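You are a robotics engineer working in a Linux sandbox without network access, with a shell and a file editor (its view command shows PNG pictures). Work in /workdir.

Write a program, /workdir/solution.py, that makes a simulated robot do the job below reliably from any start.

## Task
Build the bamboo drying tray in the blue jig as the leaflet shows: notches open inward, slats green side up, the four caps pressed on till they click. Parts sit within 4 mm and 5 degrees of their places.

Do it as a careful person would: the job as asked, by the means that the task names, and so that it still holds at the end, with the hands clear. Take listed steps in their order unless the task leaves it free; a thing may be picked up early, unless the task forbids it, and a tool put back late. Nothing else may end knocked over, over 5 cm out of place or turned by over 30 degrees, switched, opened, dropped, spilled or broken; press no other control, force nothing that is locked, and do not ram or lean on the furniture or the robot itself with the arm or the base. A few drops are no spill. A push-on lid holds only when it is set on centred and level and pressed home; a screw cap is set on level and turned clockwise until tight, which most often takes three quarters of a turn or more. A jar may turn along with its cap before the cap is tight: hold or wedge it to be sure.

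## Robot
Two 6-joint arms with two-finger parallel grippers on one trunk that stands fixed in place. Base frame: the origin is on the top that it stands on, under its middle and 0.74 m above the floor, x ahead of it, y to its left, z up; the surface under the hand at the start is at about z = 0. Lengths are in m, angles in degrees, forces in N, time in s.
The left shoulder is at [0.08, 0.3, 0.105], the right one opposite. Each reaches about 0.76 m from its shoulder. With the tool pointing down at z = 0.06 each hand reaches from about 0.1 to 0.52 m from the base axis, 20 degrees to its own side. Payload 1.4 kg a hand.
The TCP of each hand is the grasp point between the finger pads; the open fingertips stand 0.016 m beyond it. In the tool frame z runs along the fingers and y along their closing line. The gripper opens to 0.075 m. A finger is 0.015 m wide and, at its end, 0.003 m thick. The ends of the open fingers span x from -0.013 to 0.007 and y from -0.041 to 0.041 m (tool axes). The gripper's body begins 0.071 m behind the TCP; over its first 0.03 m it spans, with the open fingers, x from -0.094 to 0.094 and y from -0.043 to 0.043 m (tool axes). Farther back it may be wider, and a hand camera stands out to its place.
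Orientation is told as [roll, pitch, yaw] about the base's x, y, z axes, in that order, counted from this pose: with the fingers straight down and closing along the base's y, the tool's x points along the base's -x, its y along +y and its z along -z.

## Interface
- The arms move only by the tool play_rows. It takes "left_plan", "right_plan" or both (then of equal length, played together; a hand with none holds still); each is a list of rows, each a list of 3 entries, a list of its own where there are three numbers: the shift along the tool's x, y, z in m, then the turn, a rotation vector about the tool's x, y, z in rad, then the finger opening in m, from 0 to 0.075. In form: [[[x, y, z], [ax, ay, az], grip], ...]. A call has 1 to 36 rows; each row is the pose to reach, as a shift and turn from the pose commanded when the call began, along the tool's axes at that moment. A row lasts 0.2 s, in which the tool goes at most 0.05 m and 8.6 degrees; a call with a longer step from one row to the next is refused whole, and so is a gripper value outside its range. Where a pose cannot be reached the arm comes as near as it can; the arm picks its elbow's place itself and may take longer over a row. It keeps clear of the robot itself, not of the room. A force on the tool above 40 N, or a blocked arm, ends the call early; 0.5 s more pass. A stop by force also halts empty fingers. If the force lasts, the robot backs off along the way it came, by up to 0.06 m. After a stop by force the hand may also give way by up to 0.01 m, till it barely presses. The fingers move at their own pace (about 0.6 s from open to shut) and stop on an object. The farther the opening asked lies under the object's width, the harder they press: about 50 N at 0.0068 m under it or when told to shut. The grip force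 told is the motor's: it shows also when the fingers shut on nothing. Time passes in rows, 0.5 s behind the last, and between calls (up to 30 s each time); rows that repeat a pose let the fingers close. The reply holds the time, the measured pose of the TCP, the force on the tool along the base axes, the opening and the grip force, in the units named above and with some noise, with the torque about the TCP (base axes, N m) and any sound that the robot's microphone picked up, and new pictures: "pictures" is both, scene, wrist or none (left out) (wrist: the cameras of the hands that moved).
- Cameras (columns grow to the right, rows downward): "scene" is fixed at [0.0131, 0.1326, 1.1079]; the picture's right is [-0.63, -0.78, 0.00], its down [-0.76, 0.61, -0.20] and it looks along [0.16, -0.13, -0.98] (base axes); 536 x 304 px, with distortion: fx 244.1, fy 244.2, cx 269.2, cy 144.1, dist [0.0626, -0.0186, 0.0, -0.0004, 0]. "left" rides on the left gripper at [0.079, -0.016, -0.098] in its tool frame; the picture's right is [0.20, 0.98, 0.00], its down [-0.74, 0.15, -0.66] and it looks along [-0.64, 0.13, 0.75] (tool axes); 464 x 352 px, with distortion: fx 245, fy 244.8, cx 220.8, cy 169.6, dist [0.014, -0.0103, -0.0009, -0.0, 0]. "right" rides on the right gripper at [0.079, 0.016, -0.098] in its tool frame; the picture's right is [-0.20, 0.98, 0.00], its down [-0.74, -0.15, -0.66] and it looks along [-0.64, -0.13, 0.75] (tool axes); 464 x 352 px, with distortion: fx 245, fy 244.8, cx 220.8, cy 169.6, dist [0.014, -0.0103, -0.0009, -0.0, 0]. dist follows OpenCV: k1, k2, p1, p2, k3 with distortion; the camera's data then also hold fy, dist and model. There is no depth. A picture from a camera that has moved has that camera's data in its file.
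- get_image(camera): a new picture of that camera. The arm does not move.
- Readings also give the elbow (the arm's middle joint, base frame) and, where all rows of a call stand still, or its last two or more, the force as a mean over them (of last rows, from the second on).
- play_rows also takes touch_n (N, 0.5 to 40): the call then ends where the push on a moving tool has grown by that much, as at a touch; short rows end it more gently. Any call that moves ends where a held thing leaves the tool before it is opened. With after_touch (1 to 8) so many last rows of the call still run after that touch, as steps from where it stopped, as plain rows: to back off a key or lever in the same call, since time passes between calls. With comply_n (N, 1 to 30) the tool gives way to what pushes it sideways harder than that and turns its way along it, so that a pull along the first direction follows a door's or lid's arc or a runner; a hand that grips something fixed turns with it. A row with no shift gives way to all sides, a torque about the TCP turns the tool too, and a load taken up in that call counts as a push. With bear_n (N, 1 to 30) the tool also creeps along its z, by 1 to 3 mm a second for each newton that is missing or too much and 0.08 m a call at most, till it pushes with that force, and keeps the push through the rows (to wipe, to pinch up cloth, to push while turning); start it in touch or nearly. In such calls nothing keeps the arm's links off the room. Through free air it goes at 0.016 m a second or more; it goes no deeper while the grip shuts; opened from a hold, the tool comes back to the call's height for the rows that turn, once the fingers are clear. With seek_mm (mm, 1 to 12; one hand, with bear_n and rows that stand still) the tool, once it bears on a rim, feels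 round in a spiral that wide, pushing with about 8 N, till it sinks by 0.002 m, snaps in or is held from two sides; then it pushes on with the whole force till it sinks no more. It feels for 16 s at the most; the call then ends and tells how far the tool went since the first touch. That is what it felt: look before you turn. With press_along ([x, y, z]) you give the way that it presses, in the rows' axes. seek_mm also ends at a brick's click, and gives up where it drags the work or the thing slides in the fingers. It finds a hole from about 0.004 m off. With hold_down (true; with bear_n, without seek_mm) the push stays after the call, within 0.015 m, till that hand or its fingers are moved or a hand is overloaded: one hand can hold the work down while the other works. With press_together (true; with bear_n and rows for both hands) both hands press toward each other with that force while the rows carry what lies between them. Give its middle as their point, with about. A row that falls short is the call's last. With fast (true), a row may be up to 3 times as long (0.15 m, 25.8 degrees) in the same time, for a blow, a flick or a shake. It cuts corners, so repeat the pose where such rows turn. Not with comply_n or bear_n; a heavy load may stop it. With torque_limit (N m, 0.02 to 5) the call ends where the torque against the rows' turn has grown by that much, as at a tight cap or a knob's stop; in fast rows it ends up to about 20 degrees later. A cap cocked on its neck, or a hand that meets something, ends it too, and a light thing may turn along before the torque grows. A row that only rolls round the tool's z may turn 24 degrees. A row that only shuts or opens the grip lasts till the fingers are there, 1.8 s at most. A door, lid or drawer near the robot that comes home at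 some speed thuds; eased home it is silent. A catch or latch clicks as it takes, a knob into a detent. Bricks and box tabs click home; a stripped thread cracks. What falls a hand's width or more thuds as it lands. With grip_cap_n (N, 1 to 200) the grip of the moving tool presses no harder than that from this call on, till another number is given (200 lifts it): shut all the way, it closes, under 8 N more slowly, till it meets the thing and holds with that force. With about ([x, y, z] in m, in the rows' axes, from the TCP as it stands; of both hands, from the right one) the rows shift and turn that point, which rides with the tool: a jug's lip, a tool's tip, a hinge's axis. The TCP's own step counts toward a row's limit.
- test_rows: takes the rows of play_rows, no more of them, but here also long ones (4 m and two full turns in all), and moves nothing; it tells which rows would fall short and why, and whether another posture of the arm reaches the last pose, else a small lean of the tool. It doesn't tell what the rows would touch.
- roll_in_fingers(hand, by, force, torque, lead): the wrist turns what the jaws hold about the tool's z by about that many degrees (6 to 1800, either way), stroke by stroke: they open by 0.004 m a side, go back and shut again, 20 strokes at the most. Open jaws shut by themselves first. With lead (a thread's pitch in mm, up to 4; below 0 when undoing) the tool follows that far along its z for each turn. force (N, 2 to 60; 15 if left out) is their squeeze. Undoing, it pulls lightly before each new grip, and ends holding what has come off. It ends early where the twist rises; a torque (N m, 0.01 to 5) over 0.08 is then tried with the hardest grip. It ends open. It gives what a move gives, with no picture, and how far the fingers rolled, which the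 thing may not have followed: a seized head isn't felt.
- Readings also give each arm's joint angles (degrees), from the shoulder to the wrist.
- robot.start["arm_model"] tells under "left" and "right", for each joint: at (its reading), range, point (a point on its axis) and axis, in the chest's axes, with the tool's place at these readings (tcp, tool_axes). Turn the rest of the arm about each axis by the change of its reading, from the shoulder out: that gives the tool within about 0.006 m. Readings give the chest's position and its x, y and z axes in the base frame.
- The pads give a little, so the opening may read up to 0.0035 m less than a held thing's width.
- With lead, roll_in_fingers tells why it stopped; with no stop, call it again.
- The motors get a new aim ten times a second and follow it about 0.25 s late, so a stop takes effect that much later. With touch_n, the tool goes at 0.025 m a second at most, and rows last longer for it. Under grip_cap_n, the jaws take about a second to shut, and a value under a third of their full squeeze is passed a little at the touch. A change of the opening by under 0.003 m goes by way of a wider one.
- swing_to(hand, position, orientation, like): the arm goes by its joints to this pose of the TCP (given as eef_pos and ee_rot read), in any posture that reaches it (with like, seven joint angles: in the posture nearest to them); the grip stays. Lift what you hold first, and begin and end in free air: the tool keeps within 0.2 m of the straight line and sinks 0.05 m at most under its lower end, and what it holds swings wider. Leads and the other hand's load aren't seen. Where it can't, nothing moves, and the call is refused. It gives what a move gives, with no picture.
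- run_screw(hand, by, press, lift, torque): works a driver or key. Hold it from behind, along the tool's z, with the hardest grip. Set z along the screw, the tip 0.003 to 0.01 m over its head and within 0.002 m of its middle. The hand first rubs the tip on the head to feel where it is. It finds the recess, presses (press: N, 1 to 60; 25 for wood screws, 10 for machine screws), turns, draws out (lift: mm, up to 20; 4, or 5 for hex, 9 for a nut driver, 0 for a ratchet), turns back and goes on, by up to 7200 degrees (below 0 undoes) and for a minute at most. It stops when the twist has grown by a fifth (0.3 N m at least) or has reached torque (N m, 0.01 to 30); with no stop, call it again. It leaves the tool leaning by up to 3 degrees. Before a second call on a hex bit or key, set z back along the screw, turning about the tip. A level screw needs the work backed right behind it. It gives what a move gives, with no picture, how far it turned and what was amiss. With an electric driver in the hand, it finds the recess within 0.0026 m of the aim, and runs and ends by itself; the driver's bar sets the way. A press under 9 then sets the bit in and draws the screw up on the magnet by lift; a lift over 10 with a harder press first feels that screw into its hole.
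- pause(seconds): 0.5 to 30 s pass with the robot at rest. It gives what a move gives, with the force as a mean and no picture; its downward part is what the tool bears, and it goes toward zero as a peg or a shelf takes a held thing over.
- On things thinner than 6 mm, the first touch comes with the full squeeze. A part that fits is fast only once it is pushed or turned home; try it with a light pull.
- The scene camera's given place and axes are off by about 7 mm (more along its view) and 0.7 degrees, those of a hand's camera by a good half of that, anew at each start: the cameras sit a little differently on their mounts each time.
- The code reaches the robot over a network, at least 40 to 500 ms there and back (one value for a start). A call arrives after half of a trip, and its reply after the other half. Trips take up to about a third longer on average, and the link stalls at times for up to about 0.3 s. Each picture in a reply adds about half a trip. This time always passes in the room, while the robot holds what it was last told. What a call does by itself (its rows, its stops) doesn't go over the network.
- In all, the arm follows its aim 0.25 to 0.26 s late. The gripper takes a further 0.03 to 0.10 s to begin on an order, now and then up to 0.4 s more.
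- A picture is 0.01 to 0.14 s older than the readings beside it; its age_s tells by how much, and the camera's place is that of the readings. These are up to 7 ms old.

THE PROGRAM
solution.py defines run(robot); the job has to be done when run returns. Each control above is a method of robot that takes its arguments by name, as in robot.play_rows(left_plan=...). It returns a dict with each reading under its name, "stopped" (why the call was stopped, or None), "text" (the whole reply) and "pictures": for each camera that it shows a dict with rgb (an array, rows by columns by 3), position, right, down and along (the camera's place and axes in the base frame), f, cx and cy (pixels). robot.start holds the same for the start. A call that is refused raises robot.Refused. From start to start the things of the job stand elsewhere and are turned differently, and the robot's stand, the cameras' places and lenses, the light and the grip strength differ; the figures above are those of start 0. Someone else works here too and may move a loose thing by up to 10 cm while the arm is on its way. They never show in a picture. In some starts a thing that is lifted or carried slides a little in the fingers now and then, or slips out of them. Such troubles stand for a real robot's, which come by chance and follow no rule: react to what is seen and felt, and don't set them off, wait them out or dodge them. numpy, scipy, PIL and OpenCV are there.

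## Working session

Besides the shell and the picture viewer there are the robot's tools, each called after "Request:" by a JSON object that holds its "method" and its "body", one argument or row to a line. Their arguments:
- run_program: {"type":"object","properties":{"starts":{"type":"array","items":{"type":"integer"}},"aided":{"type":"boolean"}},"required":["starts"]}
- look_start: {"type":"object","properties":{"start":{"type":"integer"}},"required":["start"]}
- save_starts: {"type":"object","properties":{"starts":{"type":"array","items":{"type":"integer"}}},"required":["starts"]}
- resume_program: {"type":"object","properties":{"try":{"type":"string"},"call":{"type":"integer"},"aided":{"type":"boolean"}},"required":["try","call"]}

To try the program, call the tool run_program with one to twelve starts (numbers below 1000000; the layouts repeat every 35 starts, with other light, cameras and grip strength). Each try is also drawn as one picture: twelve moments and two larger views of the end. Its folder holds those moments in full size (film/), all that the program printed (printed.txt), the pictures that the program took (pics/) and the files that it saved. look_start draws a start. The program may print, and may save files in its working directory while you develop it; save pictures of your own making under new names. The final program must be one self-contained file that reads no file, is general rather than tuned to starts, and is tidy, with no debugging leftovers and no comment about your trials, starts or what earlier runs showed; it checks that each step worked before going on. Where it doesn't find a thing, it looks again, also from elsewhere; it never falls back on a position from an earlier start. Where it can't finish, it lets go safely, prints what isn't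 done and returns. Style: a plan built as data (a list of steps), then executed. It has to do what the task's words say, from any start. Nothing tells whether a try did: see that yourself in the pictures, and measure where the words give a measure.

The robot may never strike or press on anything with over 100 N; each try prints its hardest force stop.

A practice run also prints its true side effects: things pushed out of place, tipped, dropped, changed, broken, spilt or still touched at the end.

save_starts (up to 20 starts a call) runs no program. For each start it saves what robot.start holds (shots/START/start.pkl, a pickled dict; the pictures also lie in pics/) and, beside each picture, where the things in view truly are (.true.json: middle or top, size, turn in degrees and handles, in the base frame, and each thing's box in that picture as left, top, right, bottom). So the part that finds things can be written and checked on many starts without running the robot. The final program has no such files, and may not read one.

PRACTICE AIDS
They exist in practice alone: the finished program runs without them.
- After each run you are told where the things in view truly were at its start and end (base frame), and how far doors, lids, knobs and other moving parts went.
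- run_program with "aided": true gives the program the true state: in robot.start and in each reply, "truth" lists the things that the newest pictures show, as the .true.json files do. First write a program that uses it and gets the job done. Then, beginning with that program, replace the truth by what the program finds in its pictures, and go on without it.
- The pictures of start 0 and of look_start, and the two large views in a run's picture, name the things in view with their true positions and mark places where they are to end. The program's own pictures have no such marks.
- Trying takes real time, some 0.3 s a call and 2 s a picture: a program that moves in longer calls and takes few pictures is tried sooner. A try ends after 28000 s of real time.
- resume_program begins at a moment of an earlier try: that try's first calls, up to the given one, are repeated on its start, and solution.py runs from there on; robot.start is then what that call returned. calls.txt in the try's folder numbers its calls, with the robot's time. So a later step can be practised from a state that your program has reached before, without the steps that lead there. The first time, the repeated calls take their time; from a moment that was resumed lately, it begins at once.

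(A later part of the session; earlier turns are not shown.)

```bash
cd /workdir; cat src/c_picture.py src/d_belief.py
```

```text
# ---------------------------------------------------------------- pictures

def colours(rgb):
    return np.log(rgb + 6.0) @ np.array([[0.3, 0.5, 0.2], [1, -1, 0], [0.5, 0.5, -1]]).T


def shaded(paint, facing):
    """The colour of a face, given its normal's z."""
    return PAINT[paint] - (0.72 * (1 - np.abs(facing)) * (paint < HOLE))[..., None] * [1, 0, 0]


def unlike(seen, expected, glare=0.0):
    """How far colours are from the expected ones, against their usual spread, if so much glare may wash them out."""
    off, way = (seen - expected) / COLOUR_SPREAD, GLARE / COLOUR_SPREAD
    return np.linalg.norm(off - np.clip(off @ way / (way @ way), 0, glare)[..., None] * way, axis=-1)


class Picture:
    """A picture with its lens and the place of its camera."""

    def __init__(self, data):
        self.image = cv2.GaussianBlur(np.asarray(data["rgb"], np.float32), (0, 0), 0.5)
        self.size = np.array(self.image.shape[1::-1])
        self.focal = np.array([data["f"], data.get("fy", data["f"])])
        self.centre = np.array([data["cx"], data["cy"]])
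        self.lens = np.array(data.get("dist", np.zeros(5)), float)
        u, _, v = np.linalg.svd(np.array([data["right"], data["down"], data["along"]], float).T)
        self.pose = pose(data["position"], u @ v)
        self.tint, self.bodies = np.zeros(3), []

    def distort(self, x):
        k1, k2, p1, p2, k3 = self.lens
        a, b = x[..., :1], x[..., 1:]
        r2 = np.minimum(a * a + b * b, 2.5)
        skew = np.concatenate([2 * p1 * a * b + p2 * (r2 + 2 * a * a), p1 * (r2 + 2 * b * b) + 2 * p2 * a * b], -1)
        return x * (1 + r2 * (k1 + r2 * (k2 + r2 * k3))) + skew

    def local(self, points):
        return (points - self.pose[:3, 3]) @ self.pose[:3, :3]

    def pixels(self, local):
        return self.distort(local[..., :2] / np.maximum(local[..., 2:], 1e-3)) * self.focal + self.centre

    def rays(self, pixels):
        x = seen = (pixels - self.centre) / self.focal
        for _ in range(5):
            x = x + seen - self.distort(x)
        return np.concatenate([x, np.ones_like(x[..., :1])], -1)

    def sample(self, pixels):
        return cv2.remap(self.image, pixels.astype(np.float32), None, cv2.INTER_LINEAR, borderMode=cv2.BORDER_REPLICATE)

    def cast(self, bodies, rays):
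        """What each ray meets: the inverse of its depth, its paint, its normal's z and the body's number."""
        to_camera, axes = inverse(self.pose), self.pose[:3, :3]
        near = np.maximum(-(rays @ axes[2]) / self.pose[2, 3], 0)
        paint, facing, who = np.full(len(rays), TABLE), np.ones(len(rays)), np.full(len(rays), -1)
        x, y = rays[:, 0].copy(), rays[:, 1].copy()
        for number, (shape, T) in enumerate(bodies):
            M = to_camera @ T
            for solid in shape.solids:
                corners = apply(M, solid.corners)
                if corners[:, 2].max() < 0.01:
                    continue
                i = np.arange(len(rays))
                if corners[:, 2].min() > 0.01:
                    outline = corners[:, :2] / corners[:, 2:]
                    low, high = outline.min(0), outline.max(0)
                    i = i[(x > low[0]) & (x < high[0]) & (y > low[1]) & (y < high[1])]
                normals = solid.planes[:, :3] @ M[:3, :3].T
                reach = normals @ M[:3, 3] - solid.planes[:, 3]
                front = reach < 0
                if not len(i) or not front.any():
                    continue
                crossing = rays[i] @ (normals / reach[:, None]).T
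                entry = crossing[:, front].min(1)
                hit = (entry > crossing[:, ~front].max(1)) & (entry > near[i] - 1e-9)
                i = i[hit]
                near[i], paint[i], who[i] = entry[hit], solid.paint, number
                facing[i] = (normals[front] @ axes[2])[crossing[hit][:, front].argmin(1)]
        return near, paint, facing, who

    def balance(self, bodies):
        """Estimates the colour cast from what ought to be in view."""
        pixels = np.mgrid[6:self.size[0]:12, 6:self.size[1]:12].reshape(2, -1).T.astype(float)
        near, paint, _, _ = self.cast(bodies, self.rays(pixels))
        off = colours(self.sample(pixels[None])[0]) - PAINT[paint]
        usable = (paint != HAND) & (near > np.median(near[paint != HAND]) * 0.7)
        for width in (0.35, 0.2, 0.12):
            close = usable & (np.abs(off - self.tint)[:, 1:].max(1) < width)
            if close.sum() > 15:
                self.tint = np.median(off[close], 0)

    def shows(self, number):
        """Where this body would change the picture's colour: the share that does have its colour."""
        bodies, (shape, T) = self.bodies, self.bodies[number]
        pixels = self.pixels(self.local(apply(T, shape.inside)))
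        pixels = pixels[((pixels > 0) & (pixels < self.size - 1)).all(1)]
        if not len(pixels):
            return 0.0
        rays, seen = self.rays(pixels), colours(self.sample(pixels[None])[0]) - self.tint
        new, old = (shaded(*self.cast(some, rays)[1:3]) for some in (bodies, bodies[:number] + bodies[number + 1:]))
        off_new, off_old = unlike(seen, new, 1.0), unlike(seen, old)
        telling = (unlike(new, old) > 2) | (off_new > 4)
        return ((off_new < np.minimum(off_old, 4))[telling].sum() + 4) / (telling.sum() + 8)

    def offset(self, number, form):
        """How far along its length this body has to go to cover just the stretch that shows its colour."""
        shape, T = self.bodies[number]
        count = round(form.length / MM)
        line = np.c_[(np.arange(count + 200) - count / 2 - 99.5) * MM, np.tile([0, shape.inside[0, 2]], (count + 200, 1))]
        local = self.local(apply(T, np.vstack([line + [0, y, 0] for y in (-2.5 * MM, 0, 2.5 * MM)])))
        pixels, depth = self.pixels(local), np.maximum(local[:, 2], MM)
        near, paint, facing, _ = self.cast(self.bodies[:number] + self.bodies[number + 1:], local / depth[:, None])
        visible = (depth > 0.03) & (near * depth < 1) & ((pixels > 0) & (pixels < self.size - 1)).all(1)
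        seen = colours(self.sample(pixels[None])[0]) - self.tint
        telling = np.clip(unlike(seen, shaded(paint, facing)) - unlike(seen, PAINT[form.paint], 1.0), -2, 2) * visible
        shifts = np.arange(-100, 101)
        return shifts[(np.convolve(telling.reshape(3, -1).mean(0), np.ones(count), "valid") - 0.3 * np.abs(shifts)).argmax()] * MM

    def moved_since(self, earlier, pixel):
        """Whether what an earlier picture showed round this pixel has shifted."""
        def detail(picture, size):
            light = colours(picture.image)[..., 0].astype(np.float32)
            return cv2.getRectSubPix(light - cv2.GaussianBlur(light, (0, 0), 4), size, pixel)

        match = cv2.matchTemplate(detail(self, (31, 57)), detail(earlier, (19, 29)), cv2.TM_CCOEFF_NORMED)
        log("   patch", round(float(match.max()), 2), round(float(match[12:17, 4:9].max()), 2), np.unravel_index(match.argmax(), match.shape))
        return match.max() > match[12:17, 4:9].max() + 0.1


class Edges:
    """Samples of the edges that some bodies ought to show, and the like edges that the picture has nearby."""

    def __init__(self, picture, bodies, wanted):
        self.picture = picture
        rows = np.vstack([self.outline(number, *bodies[number]) for number in wanted])
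        body, local, normal = rows[:, 0].astype(int), rows[:, 4:7], rows[:, 9:]
        rays, aside = local / local[:, 2:], np.c_[normal / picture.focal, np.zeros(len(rows))]
        probes = picture.cast(bodies, np.vstack([rays + s * aside for s in (-0.25, 0.25, -1.6, 1.6)]))
        near, paint, facing, who = (a.reshape(4, -1) for a in probes)
        depth = 1 / np.maximum(near, 1e-3)
        expected = shaded(paint, facing) - (depth > local[:, 2] * 1.02 + 3 * MM)[..., None] * [0.2, 0, 0]
        contrast, flank_a, flank_b = np.linalg.norm((expected[[1, 2, 3]] - expected[[0, 0, 1]]) * [1, 3, 3], axis=2)
        own = (who[:2] == body).any(0) & (np.abs(depth[:2].min(0) - local[:, 2]) < 0.4 * MM + 0.012 * local[:, 2])
        finger = np.array([shape.solids[0].paint == HAND for shape, _ in bodies])[body]
        keep = own & (contrast > 0.17) & (flank_a + flank_b < 0.35 * contrast) & (local[:, 2] < 0.5)
        keep &= np.where(finger, rows[:, 3] > -0.0628, (paint != HAND).all(0))
        self.body, self.point, self.pixel, self.normal = body[keep], rows[keep, 1:4], rows[keep, 7:9], normal[keep]
        self.paint, self.expected = paint[:2, keep], expected[:2, keep]
        self.place = self.quality = None

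    def outline(self, number, shape, T):
        picture, samples = self.picture, shape.samples
        M = inverse(picture.pose) @ T
        local, to_eye = apply(M, samples[:, :3]), inverse(M)[:3, 3] - samples[:, :3]
        front1, front2 = (samples[:, 6:9] * to_eye).sum(1) > 0, (samples[:, 9:] * to_eye).sum(1) > 0
        sharp = (samples[:, 6:9] * samples[:, 9:]).sum(1) < 0.8
        pixel = picture.pixels(local)
        i = np.flatnonzero(((front1 != front2) | (front1 & front2 & sharp)) & (local[:, 2] > 0.03)
                           & (pixel > 3).all(1) & (pixel < picture.size - 4).all(1))
        along = picture.pixels(local[i] + samples[i, 3:6] @ M[:3, :3].T) - pixel[i]
        length = np.linalg.norm(along, axis=1) + 1e-9
        spaced = np.diff(np.floor(np.cumsum(np.minimum(length / 2.5, 1))), prepend=0) > 0
        i, along = i[spaced], along[spaced] / length[spaced, None]
        return np.c_[np.full(len(i), number), samples[i, :3], local[i], pixel[i], -along[:, 1], along[:, 0]]

    def search(self, reach):
        """Finds the best few edges across each sample, judged by the colours on their two sides."""
        offsets = np.arange(-reach - 3, reach + 3.01, 0.5)
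        line = self.pixel[:, None] + offsets[:, None] * self.normal[:, None]
        along = (self.normal[:, ::-1] * [1, -1])[:, None]
        rgb = sum(self.picture.sample(line + a * along) for a in (-1, 0, 1)) / 3
        slope = rgb[:, 7:-5] - rgb[:, 5:-7]
        grey = slope.mean(2, keepdims=True)
        strength = np.sqrt(grey[..., 0] ** 2 + 3 * ((slope - grey) ** 2).sum(2))
        sides = colours((rgb[:, 1:-11] + rgb[:, 3:-9]) / 2), colours((rgb[:, 9:-3] + rgb[:, 11:-1]) / 2)
        dim = [1 + 1200 * np.exp(-2 * side[..., 0]) for side in sides]
        wanted, found = (self.expected[1] - self.expected[0])[:, None], sides[1] - sides[0]
        lack = np.abs(wanted[..., 0]) - found[..., 0] * np.sign(wanted[..., 0])
        cost = (lack / np.where(lack > 0, 0.5, 1.5)) ** 2 + ((found - wanted)[..., 1:] ** 2).sum(2) / (
            (0.05 + 0.3 * np.linalg.norm(wanted[..., 1:], axis=2)) * np.maximum(*dim)) ** 2
        cost += 6 * ((self.paint[0] == self.paint[1])[:, None] & (found[..., 0] * wanted[..., 0] < 0))
        finger = (self.paint == HAND).any(0)
        cost[finger] = (np.minimum(found[..., 0] * np.sign(wanted[..., 0]) - 0.3, 0)[finger] / 0.3) ** 2
        for side, expected, paint, slack in zip(sides, self.expected, self.paint, dim):
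            off = (((side - self.picture.tint - expected[:, None])[..., 1:] / [0.09, 0.16]) ** 2).sum(2) / slack ** 2
            cost += np.minimum(off, np.select([paint == TABLE, paint == HOLE], [3 * ~finger, 2], 9)[:, None])
        peak = np.pad((strength[:, 1:-1] > strength[:, :-2]) & (strength[:, 1:-1] >= strength[:, 2:]), ((0, 0), (1, 1)))
        relative = strength / (rgb[:, 6:-6].mean(2) + 15)
        quality = peak * np.exp(-cost / 4) * relative ** 2 / (relative ** 2 + 0.06 ** 2)
        i, j = np.arange(len(quality))[:, None], np.argsort(-quality, axis=1)[:, :5].clip(1, quality.shape[1] - 2)
        a, b, c = strength[i, j - 1], strength[i, j], strength[i, j + 1]
        self.place = offsets[6:-6][j] + np.clip(0.25 * (a - c) / np.minimum(a - 2 * b + c, -1e-6), -0.5, 0.5)
        self.quality = quality[i, j]

    def measure(self, bodies):
        """How far each sample has moved across its edge (pixels), and how that changes with its body's twist."""
        T = np.array([T for _, T in bodies])[self.body]
        world = apply(T, self.point[:, None])[:, 0]
        local, scale = self.picture.local(world), self.normal * self.picture.focal
        gain = np.c_[scale, -(scale * local[:, :2]).sum(1) / local[:, 2]] / local[:, 2:] @ self.picture.pose[:3, :3].T
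        return ((self.picture.pixels(local) - self.pixel) * self.normal).sum(1), np.c_[gain, np.cross(world, gain)]

    def match(self, moved, blur):
        """The way to the matching edge, and how likely it is that there is one."""
        gap = self.place - moved[:, None]
        weight = self.quality * np.exp(-0.5 * (gap / blur[:, None]) ** 2)
        total = weight.sum(1)
        return (weight * gap).sum(1) / (total + 1e-12), total / (total + 0.04)


# ---------------------------------------------------------------- what is known: arms and parts in one filter

def tool_reading(reply, side):
    axes = Rotation.from_euler("xyz", reply[side + "_ee_rot"], degrees=True).as_matrix() @ TOOL_DOWN
    return pose(reply[side + "_eef_pos"], axes)


class Filter:
    def __init__(self):
        self.mean, self.cov = np.zeros(0), np.zeros((0, 0))

    def add(self, cov, mean=0.0):
        at = np.arange(len(cov)) + len(self.mean)
        self.mean, self.cov = np.r_[self.mean, np.zeros(len(cov)) + mean], block_diag(self.cov, cov)
        return at

    def loosen(self, at, cov):
        self.cov[np.ix_(at, at)] += cov

    def reset(self, at, cov):
        self.mean[at] = self.cov[at] = self.cov[:, at] = 0
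        self.loosen(at, cov)


class ArmModel:
    """Where an arm's tool and camera truly are, given its readings."""
    PLAY = 0.11 * DEG

    def __init__(self, state, start, side, base):
        self.state, self.side, self.anchor = state, side, base
        self.reply, self.opening = start, start[side + "_gripper_width"]
        self.q = joints_for(side, tool_reading(start, side))[0]
        self.mount = inverse(tool_reading(start, side)) @ Picture(start["pictures"][side]).pose
        # The joints' zero errors are largely made up for in the usual posture.
        T, points, axes = forward(side, np.array([0, 25, 77, 78, 0, 0]) * DEG)
        tied = np.eye(12)
        tied[:3, 6:] = -base[:3, :3] @ np.cross(axes, T[:3, 3] - points).T
        doubt = spread(np.array([15, 15, 4]) * MM, np.array([0.5, 0.7, 1.5, 0.6, 0.8, 0.8, 2.7, 2.7, 2.2]) * DEG)
        self.base, self.zeros = np.split(state.add(tied @ doubt @ tied.T), 2)
        self.sag = state.add(spread(np.array([0, 1, 1, 2, 2, 0]) * DEG), np.array([0, 1, 1, 3.5, 1.5, 0]) * DEG)
        self.play = state.add(spread([self.PLAY] * 6))
        self.seat = state.add(spread([4 * MM] * 3, [0.45 * DEG] * 3))

    def read(self, reply):
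        self.reply, self.opening = reply, reply[self.side + "_gripper_width"]
        q = joints_for(self.side, tool_reading(reply, self.side))[0]
        travel, self.q, state = np.abs(q - self.q), q, self.state
        kept = np.exp(-travel / (1.5 * DEG))
        state.mean[self.play] *= kept
        state.cov[self.play] *= kept[:, None]
        state.cov[:, self.play] *= kept
        state.loosen(self.play, np.diag(self.PLAY ** 2 * (1 - kept ** 2)))
        state.loosen(self.zeros, np.diag((0.03 * DEG) ** 2 * travel))

    def levers(self, q):
        T, points, axes = forward(self.side, q)
        return -np.cross(axes, apply(T, [[0.035, 0, -0.11]]) - points)[:, 2]

    def joint_errors(self, q, x):
        return x[self.zeros] + x[self.play] + x[self.sag] * self.levers(q)

    def base_pose(self):
        return nudged(self.anchor, self.state.mean[self.base])

    def tool(self, x=None):
        """The tool's pose, and its twist for a change of each entry of the state."""
        x = self.state.mean if x is None else x
        base = nudged(self.anchor, x[self.base])
        T, points, axes = forward(self.side, self.q + self.joint_errors(self.q, x))
        axes = axes @ base[:3, :3].T
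        screws, change = np.c_[np.cross(apply(base, points), axes), axes].T, np.zeros((6, len(x)))
        change[:, self.base], change[:, self.sag] = twists(base[:3, 3]), screws * self.levers(self.q)
        change[:, self.zeros] = change[:, self.play] = screws
        return base @ T, change

    def camera(self, x):
        tool, change = self.tool(x)
        T = tool @ nudged(self.mount, x[self.seat])
        change[:, self.seat] = twists(T[:3, 3], tool[:3, :3])
        return T, change

    def joints(self, T):
        """The joint readings that put the tool at these poses, and the least room left to any limit."""
        T = inverse(self.base_pose()) @ T
        q, bent = joints_for(self.side, T)
        q = q - (self.joint_errors(q, self.state.mean) if q.ndim == 1 else self.state.mean[self.zeros])
        room = np.minimum(np.minimum(q - LIMITS[:, 0], LIMITS[:, 1] - q).min(-1), 4 * body_gap(self.side, q, T))
        return q, np.minimum(room, np.minimum(bent, q[..., 2] - BEND) - 10 * DEG)

    def tool_at(self, q):
        return self.base_pose() @ forward(self.side, q + self.joint_errors(q, self.state.mean))[0]

    def bodies(self, tool):
        jaws = [tool @ pose((0, s * self.opening / 2, 0)) for s in (1, -1)]
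        return [*zip(FINGERS[self.side], jaws), (PALM, tool)]


class Part:
    """A part's pose: in the jig's frame, or in the tool's frame while a hand holds it."""

    def __init__(self, state, kind):
        self.state, self.kind, self.at = state, kind, state.add(np.zeros((6, 6)))
        self.form, self.anchor, self.holder, self.slot = UPRIGHT[kind], None, None, None
        self.firm, self.held_up, self.failed, self.as_taken = True, 0, [], None

    def put(self, T, doubt, holder=None, form=None):
        self.anchor, self.holder, self.form = T, holder, form or self.form
        self.state.reset(self.at, doubt)

    def forget(self):
        self.slot = None
        self.put(None, np.zeros((6, 6)))

    def loosen(self, doubt):
        self.state.loosen(self.at, doubt)

    def own_pose(self, x=None):
        return nudged(self.anchor, (self.state.mean if x is None else x)[self.at])

    def placed(self, x):
        frame, change = self.holder.tool(x) if self.holder else (np.eye(4), np.zeros((6, len(x))))
        T = frame @ self.own_pose(x)
        change[:, self.at] = twists(T[:3, 3], frame[:3, :3])
        return T, change

    @property
    def pose(self):
        return self.placed(self.state.mean)[0]

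    def miss(self, T):
        """How far each end is from where it would be in this pose."""
        return apply(self.pose, self.form.ends) - apply(T, self.form.ends)


@dataclass(eq=False)
class Fit:
    mean: np.ndarray
    cov: np.ndarray
    scores: dict
    overall: float

    def score(self, part):
        """The share of this part's edges that the picture shows."""
        score, count = self.scores.get(part, (0, 0))
        return score * count / (count + 2) if part else self.overall


class Belief:
    def __init__(self, start, base):
        self.state = Filter()
        self.arms = {side: ArmModel(self.state, start, side, base) for side in SHOULDER}
        self.stock = [Part(self.state, kind) for kind, count in COUNT.items() for _ in range(count)]
        self.stock[0].anchor = np.eye(4)

    @property
    def parts(self):
        """The parts whose places are known."""
        return [part for part in self.stock if part.anchor is not None]

    def missing(self, kind):
        return [part for part in self.stock if part.anchor is None and part.kind == kind]

    @contextmanager
    def supposing(self):
        """What is assumed and learnt inside is forgotten afterwards."""
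        mean, cov = self.state.mean.copy(), self.state.cov.copy()
        kept = [(part.anchor, part.form) for part in self.stock]
        yield
        self.state.mean, self.state.cov = mean, cov
        for part, (anchor, form) in zip(self.stock, kept):
            part.anchor, part.form = anchor, form

    @contextmanager
    def recalling(self, arm, reply):
        """Inside, the arm stands as it did at this reply."""
        now = arm.reply
        arm.read(reply)
        yield
        arm.read(now)

    def view(self, arm, picture, x):
        """Puts the camera where the state says; gives the bodies, and how each moves against the camera."""
        picture.pose, camera_change = arm.camera(x)
        rows = [(part.form.shape, *part.placed(x)) for part in self.parts]
        for each in [arm] + [part.holder for part in self.parts if part.holder not in (None, arm)]:
            tool, change = each.tool(x)
            rows += [(*body, change) for body in each.bodies(tool)]
        picture.bodies = [row[:2] for row in rows]
        return picture.bodies, np.array([row[2] for row in rows]) - camera_change

    def fit(self, arm, picture, fingers=False):
        """Fits the state to a hand's picture, from coarse to fine.  Nothing is changed yet."""
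        mean, cov, count = self.state.mean, self.state.cov, len(self.parts)
        wanted = (count, count + 1) if fingers else range(count)
        x, shrink = mean.copy(), 1.0
        bodies, changes = self.view(arm, picture, x)
        picture.balance(bodies)
        for _ in range(5):
            edges = Edges(picture, bodies, wanted)
            if len(edges.body) < 15:
                return Fit(mean, cov, {}, 0.0)
            moved, gain = edges.measure(bodies)
            relative = changes @ cov @ changes.transpose(0, 2, 1)
            doubt = np.sqrt(np.abs(np.einsum("ni,nij,nj->n", gain, relative[edges.body], gain)))
            widest = shrink * np.percentile(doubt, 97)
            edges.search(int(np.clip(2.5 * widest + 2, 3, 60)))
            members = edges.body == np.arange(len(bodies))[:, None]
            for _ in range(5):
                blur = np.hypot(shrink * doubt, 0.7)
                gap, weight = edges.match(moved, blur)
                scores = members @ weight / np.maximum(members.sum(1), 1)
                trust = np.clip((scores - 0.15) / 0.25, 0, 1) * 0.3 / np.sqrt(1 + members.sum(1) / 200)
                weighted = gain * (weight * trust[edges.body] / blur ** 2)[:, None]
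                info = (members @ (weighted[:, :, None] * gain[:, None]).reshape(-1, 36)).reshape(-1, 6, 6)
                stacked = changes.reshape(-1, len(x))
                info = stacked.T @ (info @ changes).reshape(-1, len(x))
                pull = stacked.T @ (members @ (weighted * gap[:, None])).ravel()
                after = np.linalg.solve(np.eye(len(x)) + cov @ info, cov)
                x = mean + after @ (pull + info @ (x - mean))
                bodies, changes = self.view(arm, picture, x)
                moved, gain = edges.measure(bodies)
                shrink *= 0.72
            if widest < 2.5:
                break
        weight = edges.match(moved, np.full(len(moved), 0.7))[1]
        log("", picture.__dict__.update(edges=edges), quiet=True)
        scores = {part: (weight[seen].mean(), seen.sum()) for part, seen in zip(self.parts, members) if seen.any()}
        return Fit(x, (after + after.T) / 2, scores, weight.mean())

    def accept(self, fit):
        self.state.mean, self.state.cov = fit.mean.copy(), fit.cov.copy()
        for part in self.parts:
            part.anchor = part.own_pose()
            self.state.mean[part.at] = 0
```

```bash
cd /workdir; cat src/e_chart.py src/g_hand.py
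```

```text
# ---------------------------------------------------------------- the table seen from above

CELL, CHART_HEIGHT = 2 * MM, 0.011
CORNER, CELLS = np.array([-0.46, -0.64]), (480, 720)
GRID = np.dstack([*(np.indices(CELLS) * CELL + CORNER[:, None, None]), np.full(CELLS, CHART_HEIGHT)])


def cells_of(points):
    index = np.rint((points[..., :2] - CORNER) / CELL).astype(int)
    return index[..., 0].clip(0, CELLS[0] - 1), index[..., 1].clip(0, CELLS[1] - 1)


def cover(image, points, value):
    """Fills the outline of these points, as seen from above."""
    corners = np.rint((points[:, :2] - CORNER)[:, ::-1] / CELL * 16).astype(np.int32)
    cv2.fillConvexPoly(image, cv2.convexHull(corners), value, shift=4)


def grown(image, by):
    return cv2.dilate(image, cv2.getStructuringElement(cv2.MORPH_ELLIPSE, (2 * round(by / CELL) + 1,) * 2))


def sharpness(picture, clear, cameras, points):
    """Pixels per millimetre with which a camera at these poses sees table points; zero where it does not."""
    local = (points - cameras[..., None, :3, 3]) @ cameras[..., :3, :3]
    pixels = picture.pixels(local)
    u, v = np.moveaxis(np.clip(pixels, 0, picture.size - 1).astype(int), -1, 0)
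    seen = (local[..., 2] > 0.02) & (pixels > 2).all(-1) & (pixels < picture.size - 3).all(-1) & clear[v, u]
    return seen * picture.focal[0] * MM * cameras[..., None, 2, 3] / (local ** 2).sum(-1), pixels


def past_fingers(picture, bodies):
    """The pixels of a hand's picture that show the room rather than the hand."""
    pixels = np.mgrid[0:picture.size[1]:4, 0:picture.size[0]:4][::-1].reshape(2, -1).T + 1.5
    hand = (picture.cast(bodies, picture.rays(pixels))[3] >= 0) | (pixels[:, 1] > picture.centre[1] + 95)
    hand = cv2.dilate(hand.reshape(-(-picture.size[1] // 4), -1).astype(np.uint8), np.ones((3, 3)))
    return cv2.resize(hand, picture.size, interpolation=cv2.INTER_NEAREST) == 0


def past_robot(picture, arms, own=None):
    """The pixels that the trunk and the arms do not hide; of the camera's own arm, the upper arm counts."""
    hidden = np.zeros(picture.size[::-1], np.uint8)
    for arm in arms:
        tool, points, _ = forward(arm.side, arm.q)
        chain = np.vstack([points[0] * [1, 1, 0], points[1:5], apply(tool, [[-0.03, 0, -0.06], [0.07, 0, -0.1]])])
        for chain, radius in ((chain[:3], 0.05), (chain[2:] if arm is not own else TRUNK, 0.07), (TRUNK, 0.055)):
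            spots = picture.local(apply(arm.base_pose(), np.linspace(chain[:-1], chain[1:], 20).reshape(-1, 3)))
            spots = spots[spots[:, 2] > 0.4 * np.linalg.norm(spots, axis=1)]
            for pixel, depth in zip(picture.pixels(spots), spots[:, 2]):
                cv2.circle(hidden, pixel.astype(int), int(radius * picture.focal[0] / depth), 1, -1)
    return hidden == 0


class Chart:
    """The colours at some height over the table, cell by cell, each from the picture that shows it best."""

    def __init__(self, level=0.0):
        self.colour, self.sharp, self.level = np.zeros((*CELLS, 3), np.float32), np.zeros(CELLS, np.float32), level

    def add(self, picture, clear):
        sharp, pixels = sharpness(picture, clear, picture.pose, GRID.reshape(-1, 3) + self.level * UP)
        sharp = sharp.reshape(CELLS)
        colour = colours(picture.sample(pixels.reshape(*CELLS, 2))) - PAINT[TABLE] - picture.tint
        near = (sharp > 0.15) & (np.abs(GRID[..., :2]) < [0.3, 0.45]).all(-1)
        for width in (0.25, 0.12):
            table = near & (np.abs(colour[..., 1:]).max(-1) < width)
            if table.sum() > 500:
                colour -= np.median(colour[table], 0)
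        table = ((sharp > 0) & (np.abs(colour[..., 1:]).max(-1) < 0.09)).astype(np.float32)
        light, share = (cv2.blur(a, (41, 41)) for a in (table * colour[..., 0], table))
        colour[..., 0] -= light / (share + 0.02)
        better = sharp > np.maximum(self.sharp, 0.1)
        self.colour[better], self.sharp[better] = colour[better], sharp[better]

    def likeness(self, paint):
        """From 0 to 1: how much more a cell looks like this paint than like the table or any other."""
        like = {p: (1 + unlike(self.colour, PAINT[p] - PAINT[TABLE], 0.6 * (p != TABLE)) ** 2 / 3) ** -3
                for p in (TABLE, BLUE, BROWN, WOOD, GREEN)}
        return (like[paint] / (sum(like.values()) + 0.002) * (self.sharp > 0)).astype(np.float32)

    def bare(self):
        """Where there is nothing but table, also close by."""
        plain = (self.sharp > 0) & (np.abs(self.colour + [0.1, 0, 0]) < [0.37, 0.09, 0.14]).all(-1)
        return grown(cv2.medianBlur((~plain).astype(np.uint8), 5), 4 * MM) == 0

    def foreign(self):
        """A guess at the height of the pale things that are no part of the job: steep from their rims inward."""
        light, red, yellow = np.moveaxis(self.colour, -1, 0)
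        pale = (self.sharp > 0) & (light > 0.35) & (yellow < -0.12) & (red > -0.28)
        pale &= (np.abs(GRID[..., :2]) > [0.2, 0.3]).any(-1) & (GRID[..., 0] > -0.2)
        pale = (cv2.blur(pale.astype(np.float32), (9, 9)) > 0.4).astype(np.uint8)
        for outline in cv2.findContours(grown(pale, 0.02), cv2.RETR_EXTERNAL, cv2.CHAIN_APPROX_SIMPLE)[0]:
            cv2.drawContours(pale, [outline], 0, 1, -1)
        depth = cv2.distanceTransform(pale, cv2.DIST_L2, 3) * CELL - 0.02
        return np.where(depth > 0, np.minimum(0.03 + 3 * depth, 0.3), 0).astype(np.float32)

    def find(self, form, known=(), centre=(0, 0), radius=1.0):
        """Places round this point that look like a part of this form, the likeliest first."""
        like, unseen = self.likeness(form.paint), (self.sharp == 0).astype(np.float32)
        for part in known:
            outline, under = apply(part.pose, part.form.corners(3 * MM)), part.pose[2, 3] < self.level or part.kind == "jig"
            if part.form.paint == form.paint or not under:
                cover(like, outline, 0.0)
                cover(unseen, outline, float(under))
        layers = like, like + 0.45 * unseen
        length, width = np.rint(form.size[:2] / CELL).astype(int)
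        best, yaws = np.zeros(CELLS, np.float32), np.zeros(CELLS)
        middle, side = ((centre - CORNER) / CELL)[::-1], int(min(2 * radius / CELL + length, 900))
        for yaw in range(0, 180, 180 if form.round else 30 if length < 20 else 3 if length < 100 else 2):
            M = cv2.getRotationMatrix2D(middle, -yaw, 1)
            M[:, 2] += side / 2 - middle
            score = fill_score(*(cv2.warpAffine(layer, M, (side, side)) for layer in layers), length, width)
            score = cv2.warpAffine(score, M, CELLS[::-1], flags=cv2.INTER_LINEAR | cv2.WARP_INVERSE_MAP)
            yaws[score > best] = yaw * DEG
            best = np.maximum(best, score)
        found = []
        while len(found) < 20 and best.max() > 0.25:
            cell = np.unravel_index(best.argmax(), CELLS)
            found.append(flat(*GRID[cell][:2], yaws[cell]))
            cover(best, apply(found[-1], form.corners() * [1.6, 2, 1]), 0.0)
        return found


def fill_score(like, hopeful, length, width):
    """How well a bar along the rows is filled in all its thirds, and not its surroundings."""
    def around(image, rows, columns, axis, distance):
        mean = cv2.blur(image, (max(columns, 1) | 1, max(rows, 1) | 1))
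        return np.roll(mean, distance, axis), mean, np.roll(mean, -distance, axis)

    thirds = around(hopeful, length // 3 - 1, width - 2, 0, length // 3)
    left, _, right = around(like, length, 3, 1, width // 2 + 4)
    front, _, back = around(like, 5, width - 2, 0, length // 2 + 5)
    inside = np.minimum(np.minimum.reduce(thirds) * 0.5 + sum(thirds) / 6, 2 * cv2.blur(like, (width | 1, length | 1)))
    return inside - 0.4 * (left + right) - 0.35 * (front + back)


# ---------------------------------------------------------------- moving an arm

TRAVEL_HEIGHT = 0.088
PARKED = np.array([0, -25, 105, 75, 0, 0]) * DEG
# Shaking the joints by about their friction's dead band lets them come to rest on their aim.
SHAKE = np.array([0.5, 0.8, -0.5, 0.8, 0.8, 0.8]) * DEG


class Trouble(Exception):
    """A step went wrong in a way that another attempt may mend."""


class Hand:
    def __init__(self, robot, belief, side, foreign):
        self.robot, self.belief, self.side, self.arm, self.foreign = robot, belief, side, belief.arms[side], foreign
        self.aim = self.sent = self.arm.q
        self.bias, self.grip, self.reply, self.parked, self.clicked = np.zeros(6), OPEN, robot.start, False, False

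    @property
    def tool(self):
        return self.arm.tool()[0]

    @property
    def load(self):
        return next((part for part in self.belief.parts if part.holder is self.arm), None)

    @property
    def foot(self):
        return apply(self.arm.base_pose(), [SHOULDER[self.side]])[0] * [1, 1, 0]

    def play(self, path, picture=False, **options):
        """Sends joint aims, one a row, with rows put in between where a step is long.  Tells what cut it short."""
        aims = [self.sent]
        for q in np.array(path) + self.bias:
            step = step_to(forward(self.side, aims[-1])[0], forward(self.side, q)[0])
            angle = max(np.linalg.norm(step[3:]), np.abs(q - aims[-1]).max())
            aims += list(np.linspace(aims[-1], q, int(max(np.linalg.norm(step[:3]) / 0.035, angle / (7 * DEG))) + 2)[1:])
        self.parked, self.aim = False, path[-1]
        for first in range(1, len(aims), 36):
            origin, chunk = inverse(forward(self.side, self.sent)[0]), aims[first:first + 36]
            steps = [step_to(np.eye(4), origin @ forward(self.side, q)[0]) for q in chunk]
            rows = [[step[:3].tolist(), step[3:].tolist(), float(self.grip)] for step in steps]
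            extra = {"pictures": "wrist"} if picture and first + 36 >= len(aims) else {}
            self.hear(self.robot.play_rows(**{self.side + "_plan": rows}, **extra, **options))
            self.sent, stop = chunk[-1], self.reply["stopped"] or "out of reach" in self.reply["text"] and "out of reach"
            if stop or options:
                log("   STOP", stop, self.reply["text"].split("time_s")[0], self.reply["text"].split("chest axes")[-1])
                self.stay()
            if stop:
                return stop
        return None

    def hear(self, reply):
        self.reply = reply
        self.clicked |= any(sound in str(reply.get("heard")) for sound in ("snap", "click"))
        for arm in self.belief.arms.values():
            arm.read(reply)

    def stay(self):
        """Makes the pose where the arm stands the commanded one, as after a stop that is not known."""
        self.aim = self.sent = self.arm.q
        reading = [self.reply[f"{self.side}_{name}"] for name in ("eef_pos", "ee_rot", "joint angles")]
        with suppress(self.robot.Refused):
            self.hear(self.robot.swing_to(hand=self.side, position=reading[0], orientation=reading[1], like=reading[2]))

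    def go(self, path, picture=False):
        stop = self.play(path, picture)
        if stop:
            raise Trouble(f"the {self.side} arm was stopped: {stop}")

    def set_grip(self, opening, picture=False):
        self.grip = float(np.clip(opening, 0, OPEN))
        self.go([self.aim] * 4, picture)

    def outline(self):
        """Points on the fingers, the hand and its load."""
        points = [jaw_points(self.grip)[::5], BODY_CORNERS]
        if self.load:
            points.append(apply(self.load.own_pose(), self.load.form.underside()))
        return np.vstack(points)

    def within_reach(self, T, wary=False):
        """Joint angles for this pose, shifted toward the shoulder or else away as far as the arm or foreign things ask."""
        inward = (self.foot - T[:3, 3]) * [1, 1, 0]
        tries = np.tile(T, (50, 1, 1))
        tries[:, :3, 3] += np.r_[0:30, -1:-21:-1][:, None] * 0.005 * inward / np.linalg.norm(inward)
        room = np.minimum(self.arm.joints(tries)[1], DEG) - (wary and risk(self.foreign, tries, self.outline()))
        q = self.arm.joints(tries[np.argmax(room >= room.max() - 0.1 * DEG)])[0]
        return np.clip(q, LIMITS[:, 0] + DEG / 2, LIMITS[:, 1] - DEG / 2)

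    def line(self, A, B, pace=0.012):
        step = step_to(A, B)
        count = int(max(np.linalg.norm(step[:3]), 0.15 * np.linalg.norm(step[3:])) / pace) + 1
        return [self.within_reach(nudged(A, step * (i + 1) / count)) for i in range(count)]

    def aloft(self, T):
        """The pose raised till the fingers and their load pass over all parts."""
        return raised(T, max(0, TRAVEL_HEIGHT - apply(T, self.outline())[:, 2].min()))

    def arc(self, A, B):
        """A path round the arm's foot along which a level load stays level."""
        foot = self.foot

        def polar(T):
            x, y, z = T[:3, 3] - foot
            ahead = -T[:3, 0] @ [1, 1j, 0]
            heading = np.arctan2(y, x) + np.angle(ahead / (x + 1j * y))
            return np.array([np.arctan2(y, x), np.hypot(x, y), z, heading]), turn(-heading * UP) @ T[:3, :3]

        (a, axes_a), (b, axes_b) = polar(A), polar(B)
        tilt = step_to(pose(axes=axes_a), pose(axes=axes_b))[3:]
        count = int(np.abs(np.r_[(b - a) * [12, 35, 35, 9], tilt * 9]).max()) + 1
        path = []
        for share in np.arange(1, count + 1) / count:
            swing, radius, z, heading = a + share * (b - a)
            position = foot + [radius * np.cos(swing), radius * np.sin(swing), z]
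            T = pose(position, turn(heading * UP) @ turn(share * tilt) @ axes_a)
            path.append(self.within_reach(self.aloft(T), wary=True))
        return path

    def travel(self, T, picture=False):
        """Up, across and down to this pose; it ends at rest."""
        here = self.arm.tool_at(self.aim)
        up = self.line(here, self.aloft(here))
        across = self.arc(self.arm.tool_at(up[-1]), self.arm.tool_at(self.within_reach(self.aloft(T))))
        over = self.line(self.arm.tool_at(across[-1]), self.aloft(T))
        down = self.line(self.arm.tool_at(over[-1]), T)
        self.go(up + up[-1:] + across + over + down + down[-1:] * 2, picture)

    def glide(self, T, picture=False, pace=0.008):
        path = self.line(self.arm.tool_at(self.aim), T, pace)
        self.go(path + path[-1:] * 2, picture)

    def settle(self, *poses, picture=False, pace=0.006, shake=1.0):
        """Goes through poses nearby with shaking joints, so that it keeps to the line and comes to rest on the last."""
        path = []
        for A, B in zip([self.arm.tool_at(self.aim), *poses], poses):
            path += path[-1:] * 3 + self.line(A, B, pace)
        widths = np.r_[np.full(len(path), 0.55), np.linspace(shake, 0, int(14 * shake) + 1)]
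        path += path[-1:] * (len(widths) - len(path))
        self.go([q + SHAKE * width * (-1) ** (len(path) - i) for i, (q, width) in enumerate(zip(path, widths))], picture)
        log("   settle", np.round((self.arm.q - self.aim) / DEG, 2), np.round(step_to(poses[-1], self.tool)[:3] / MM, 1))
        if shake == 1:
            self.bias = np.clip(self.bias + 0.5 * np.clip(self.aim - self.arm.q, -DEG, DEG), -DEG, DEG)

    def withdraw(self):
        """Opens the jaws and draws them straight back."""
        self.set_grip(max(self.grip, self.arm.opening + 0.02))
        self.glide(self.tool @ pose((0, 0, -0.07)))

    def park(self):
        if not self.parked:
            self.travel(self.arm.tool_at(PARKED))
            self.parked = True
```

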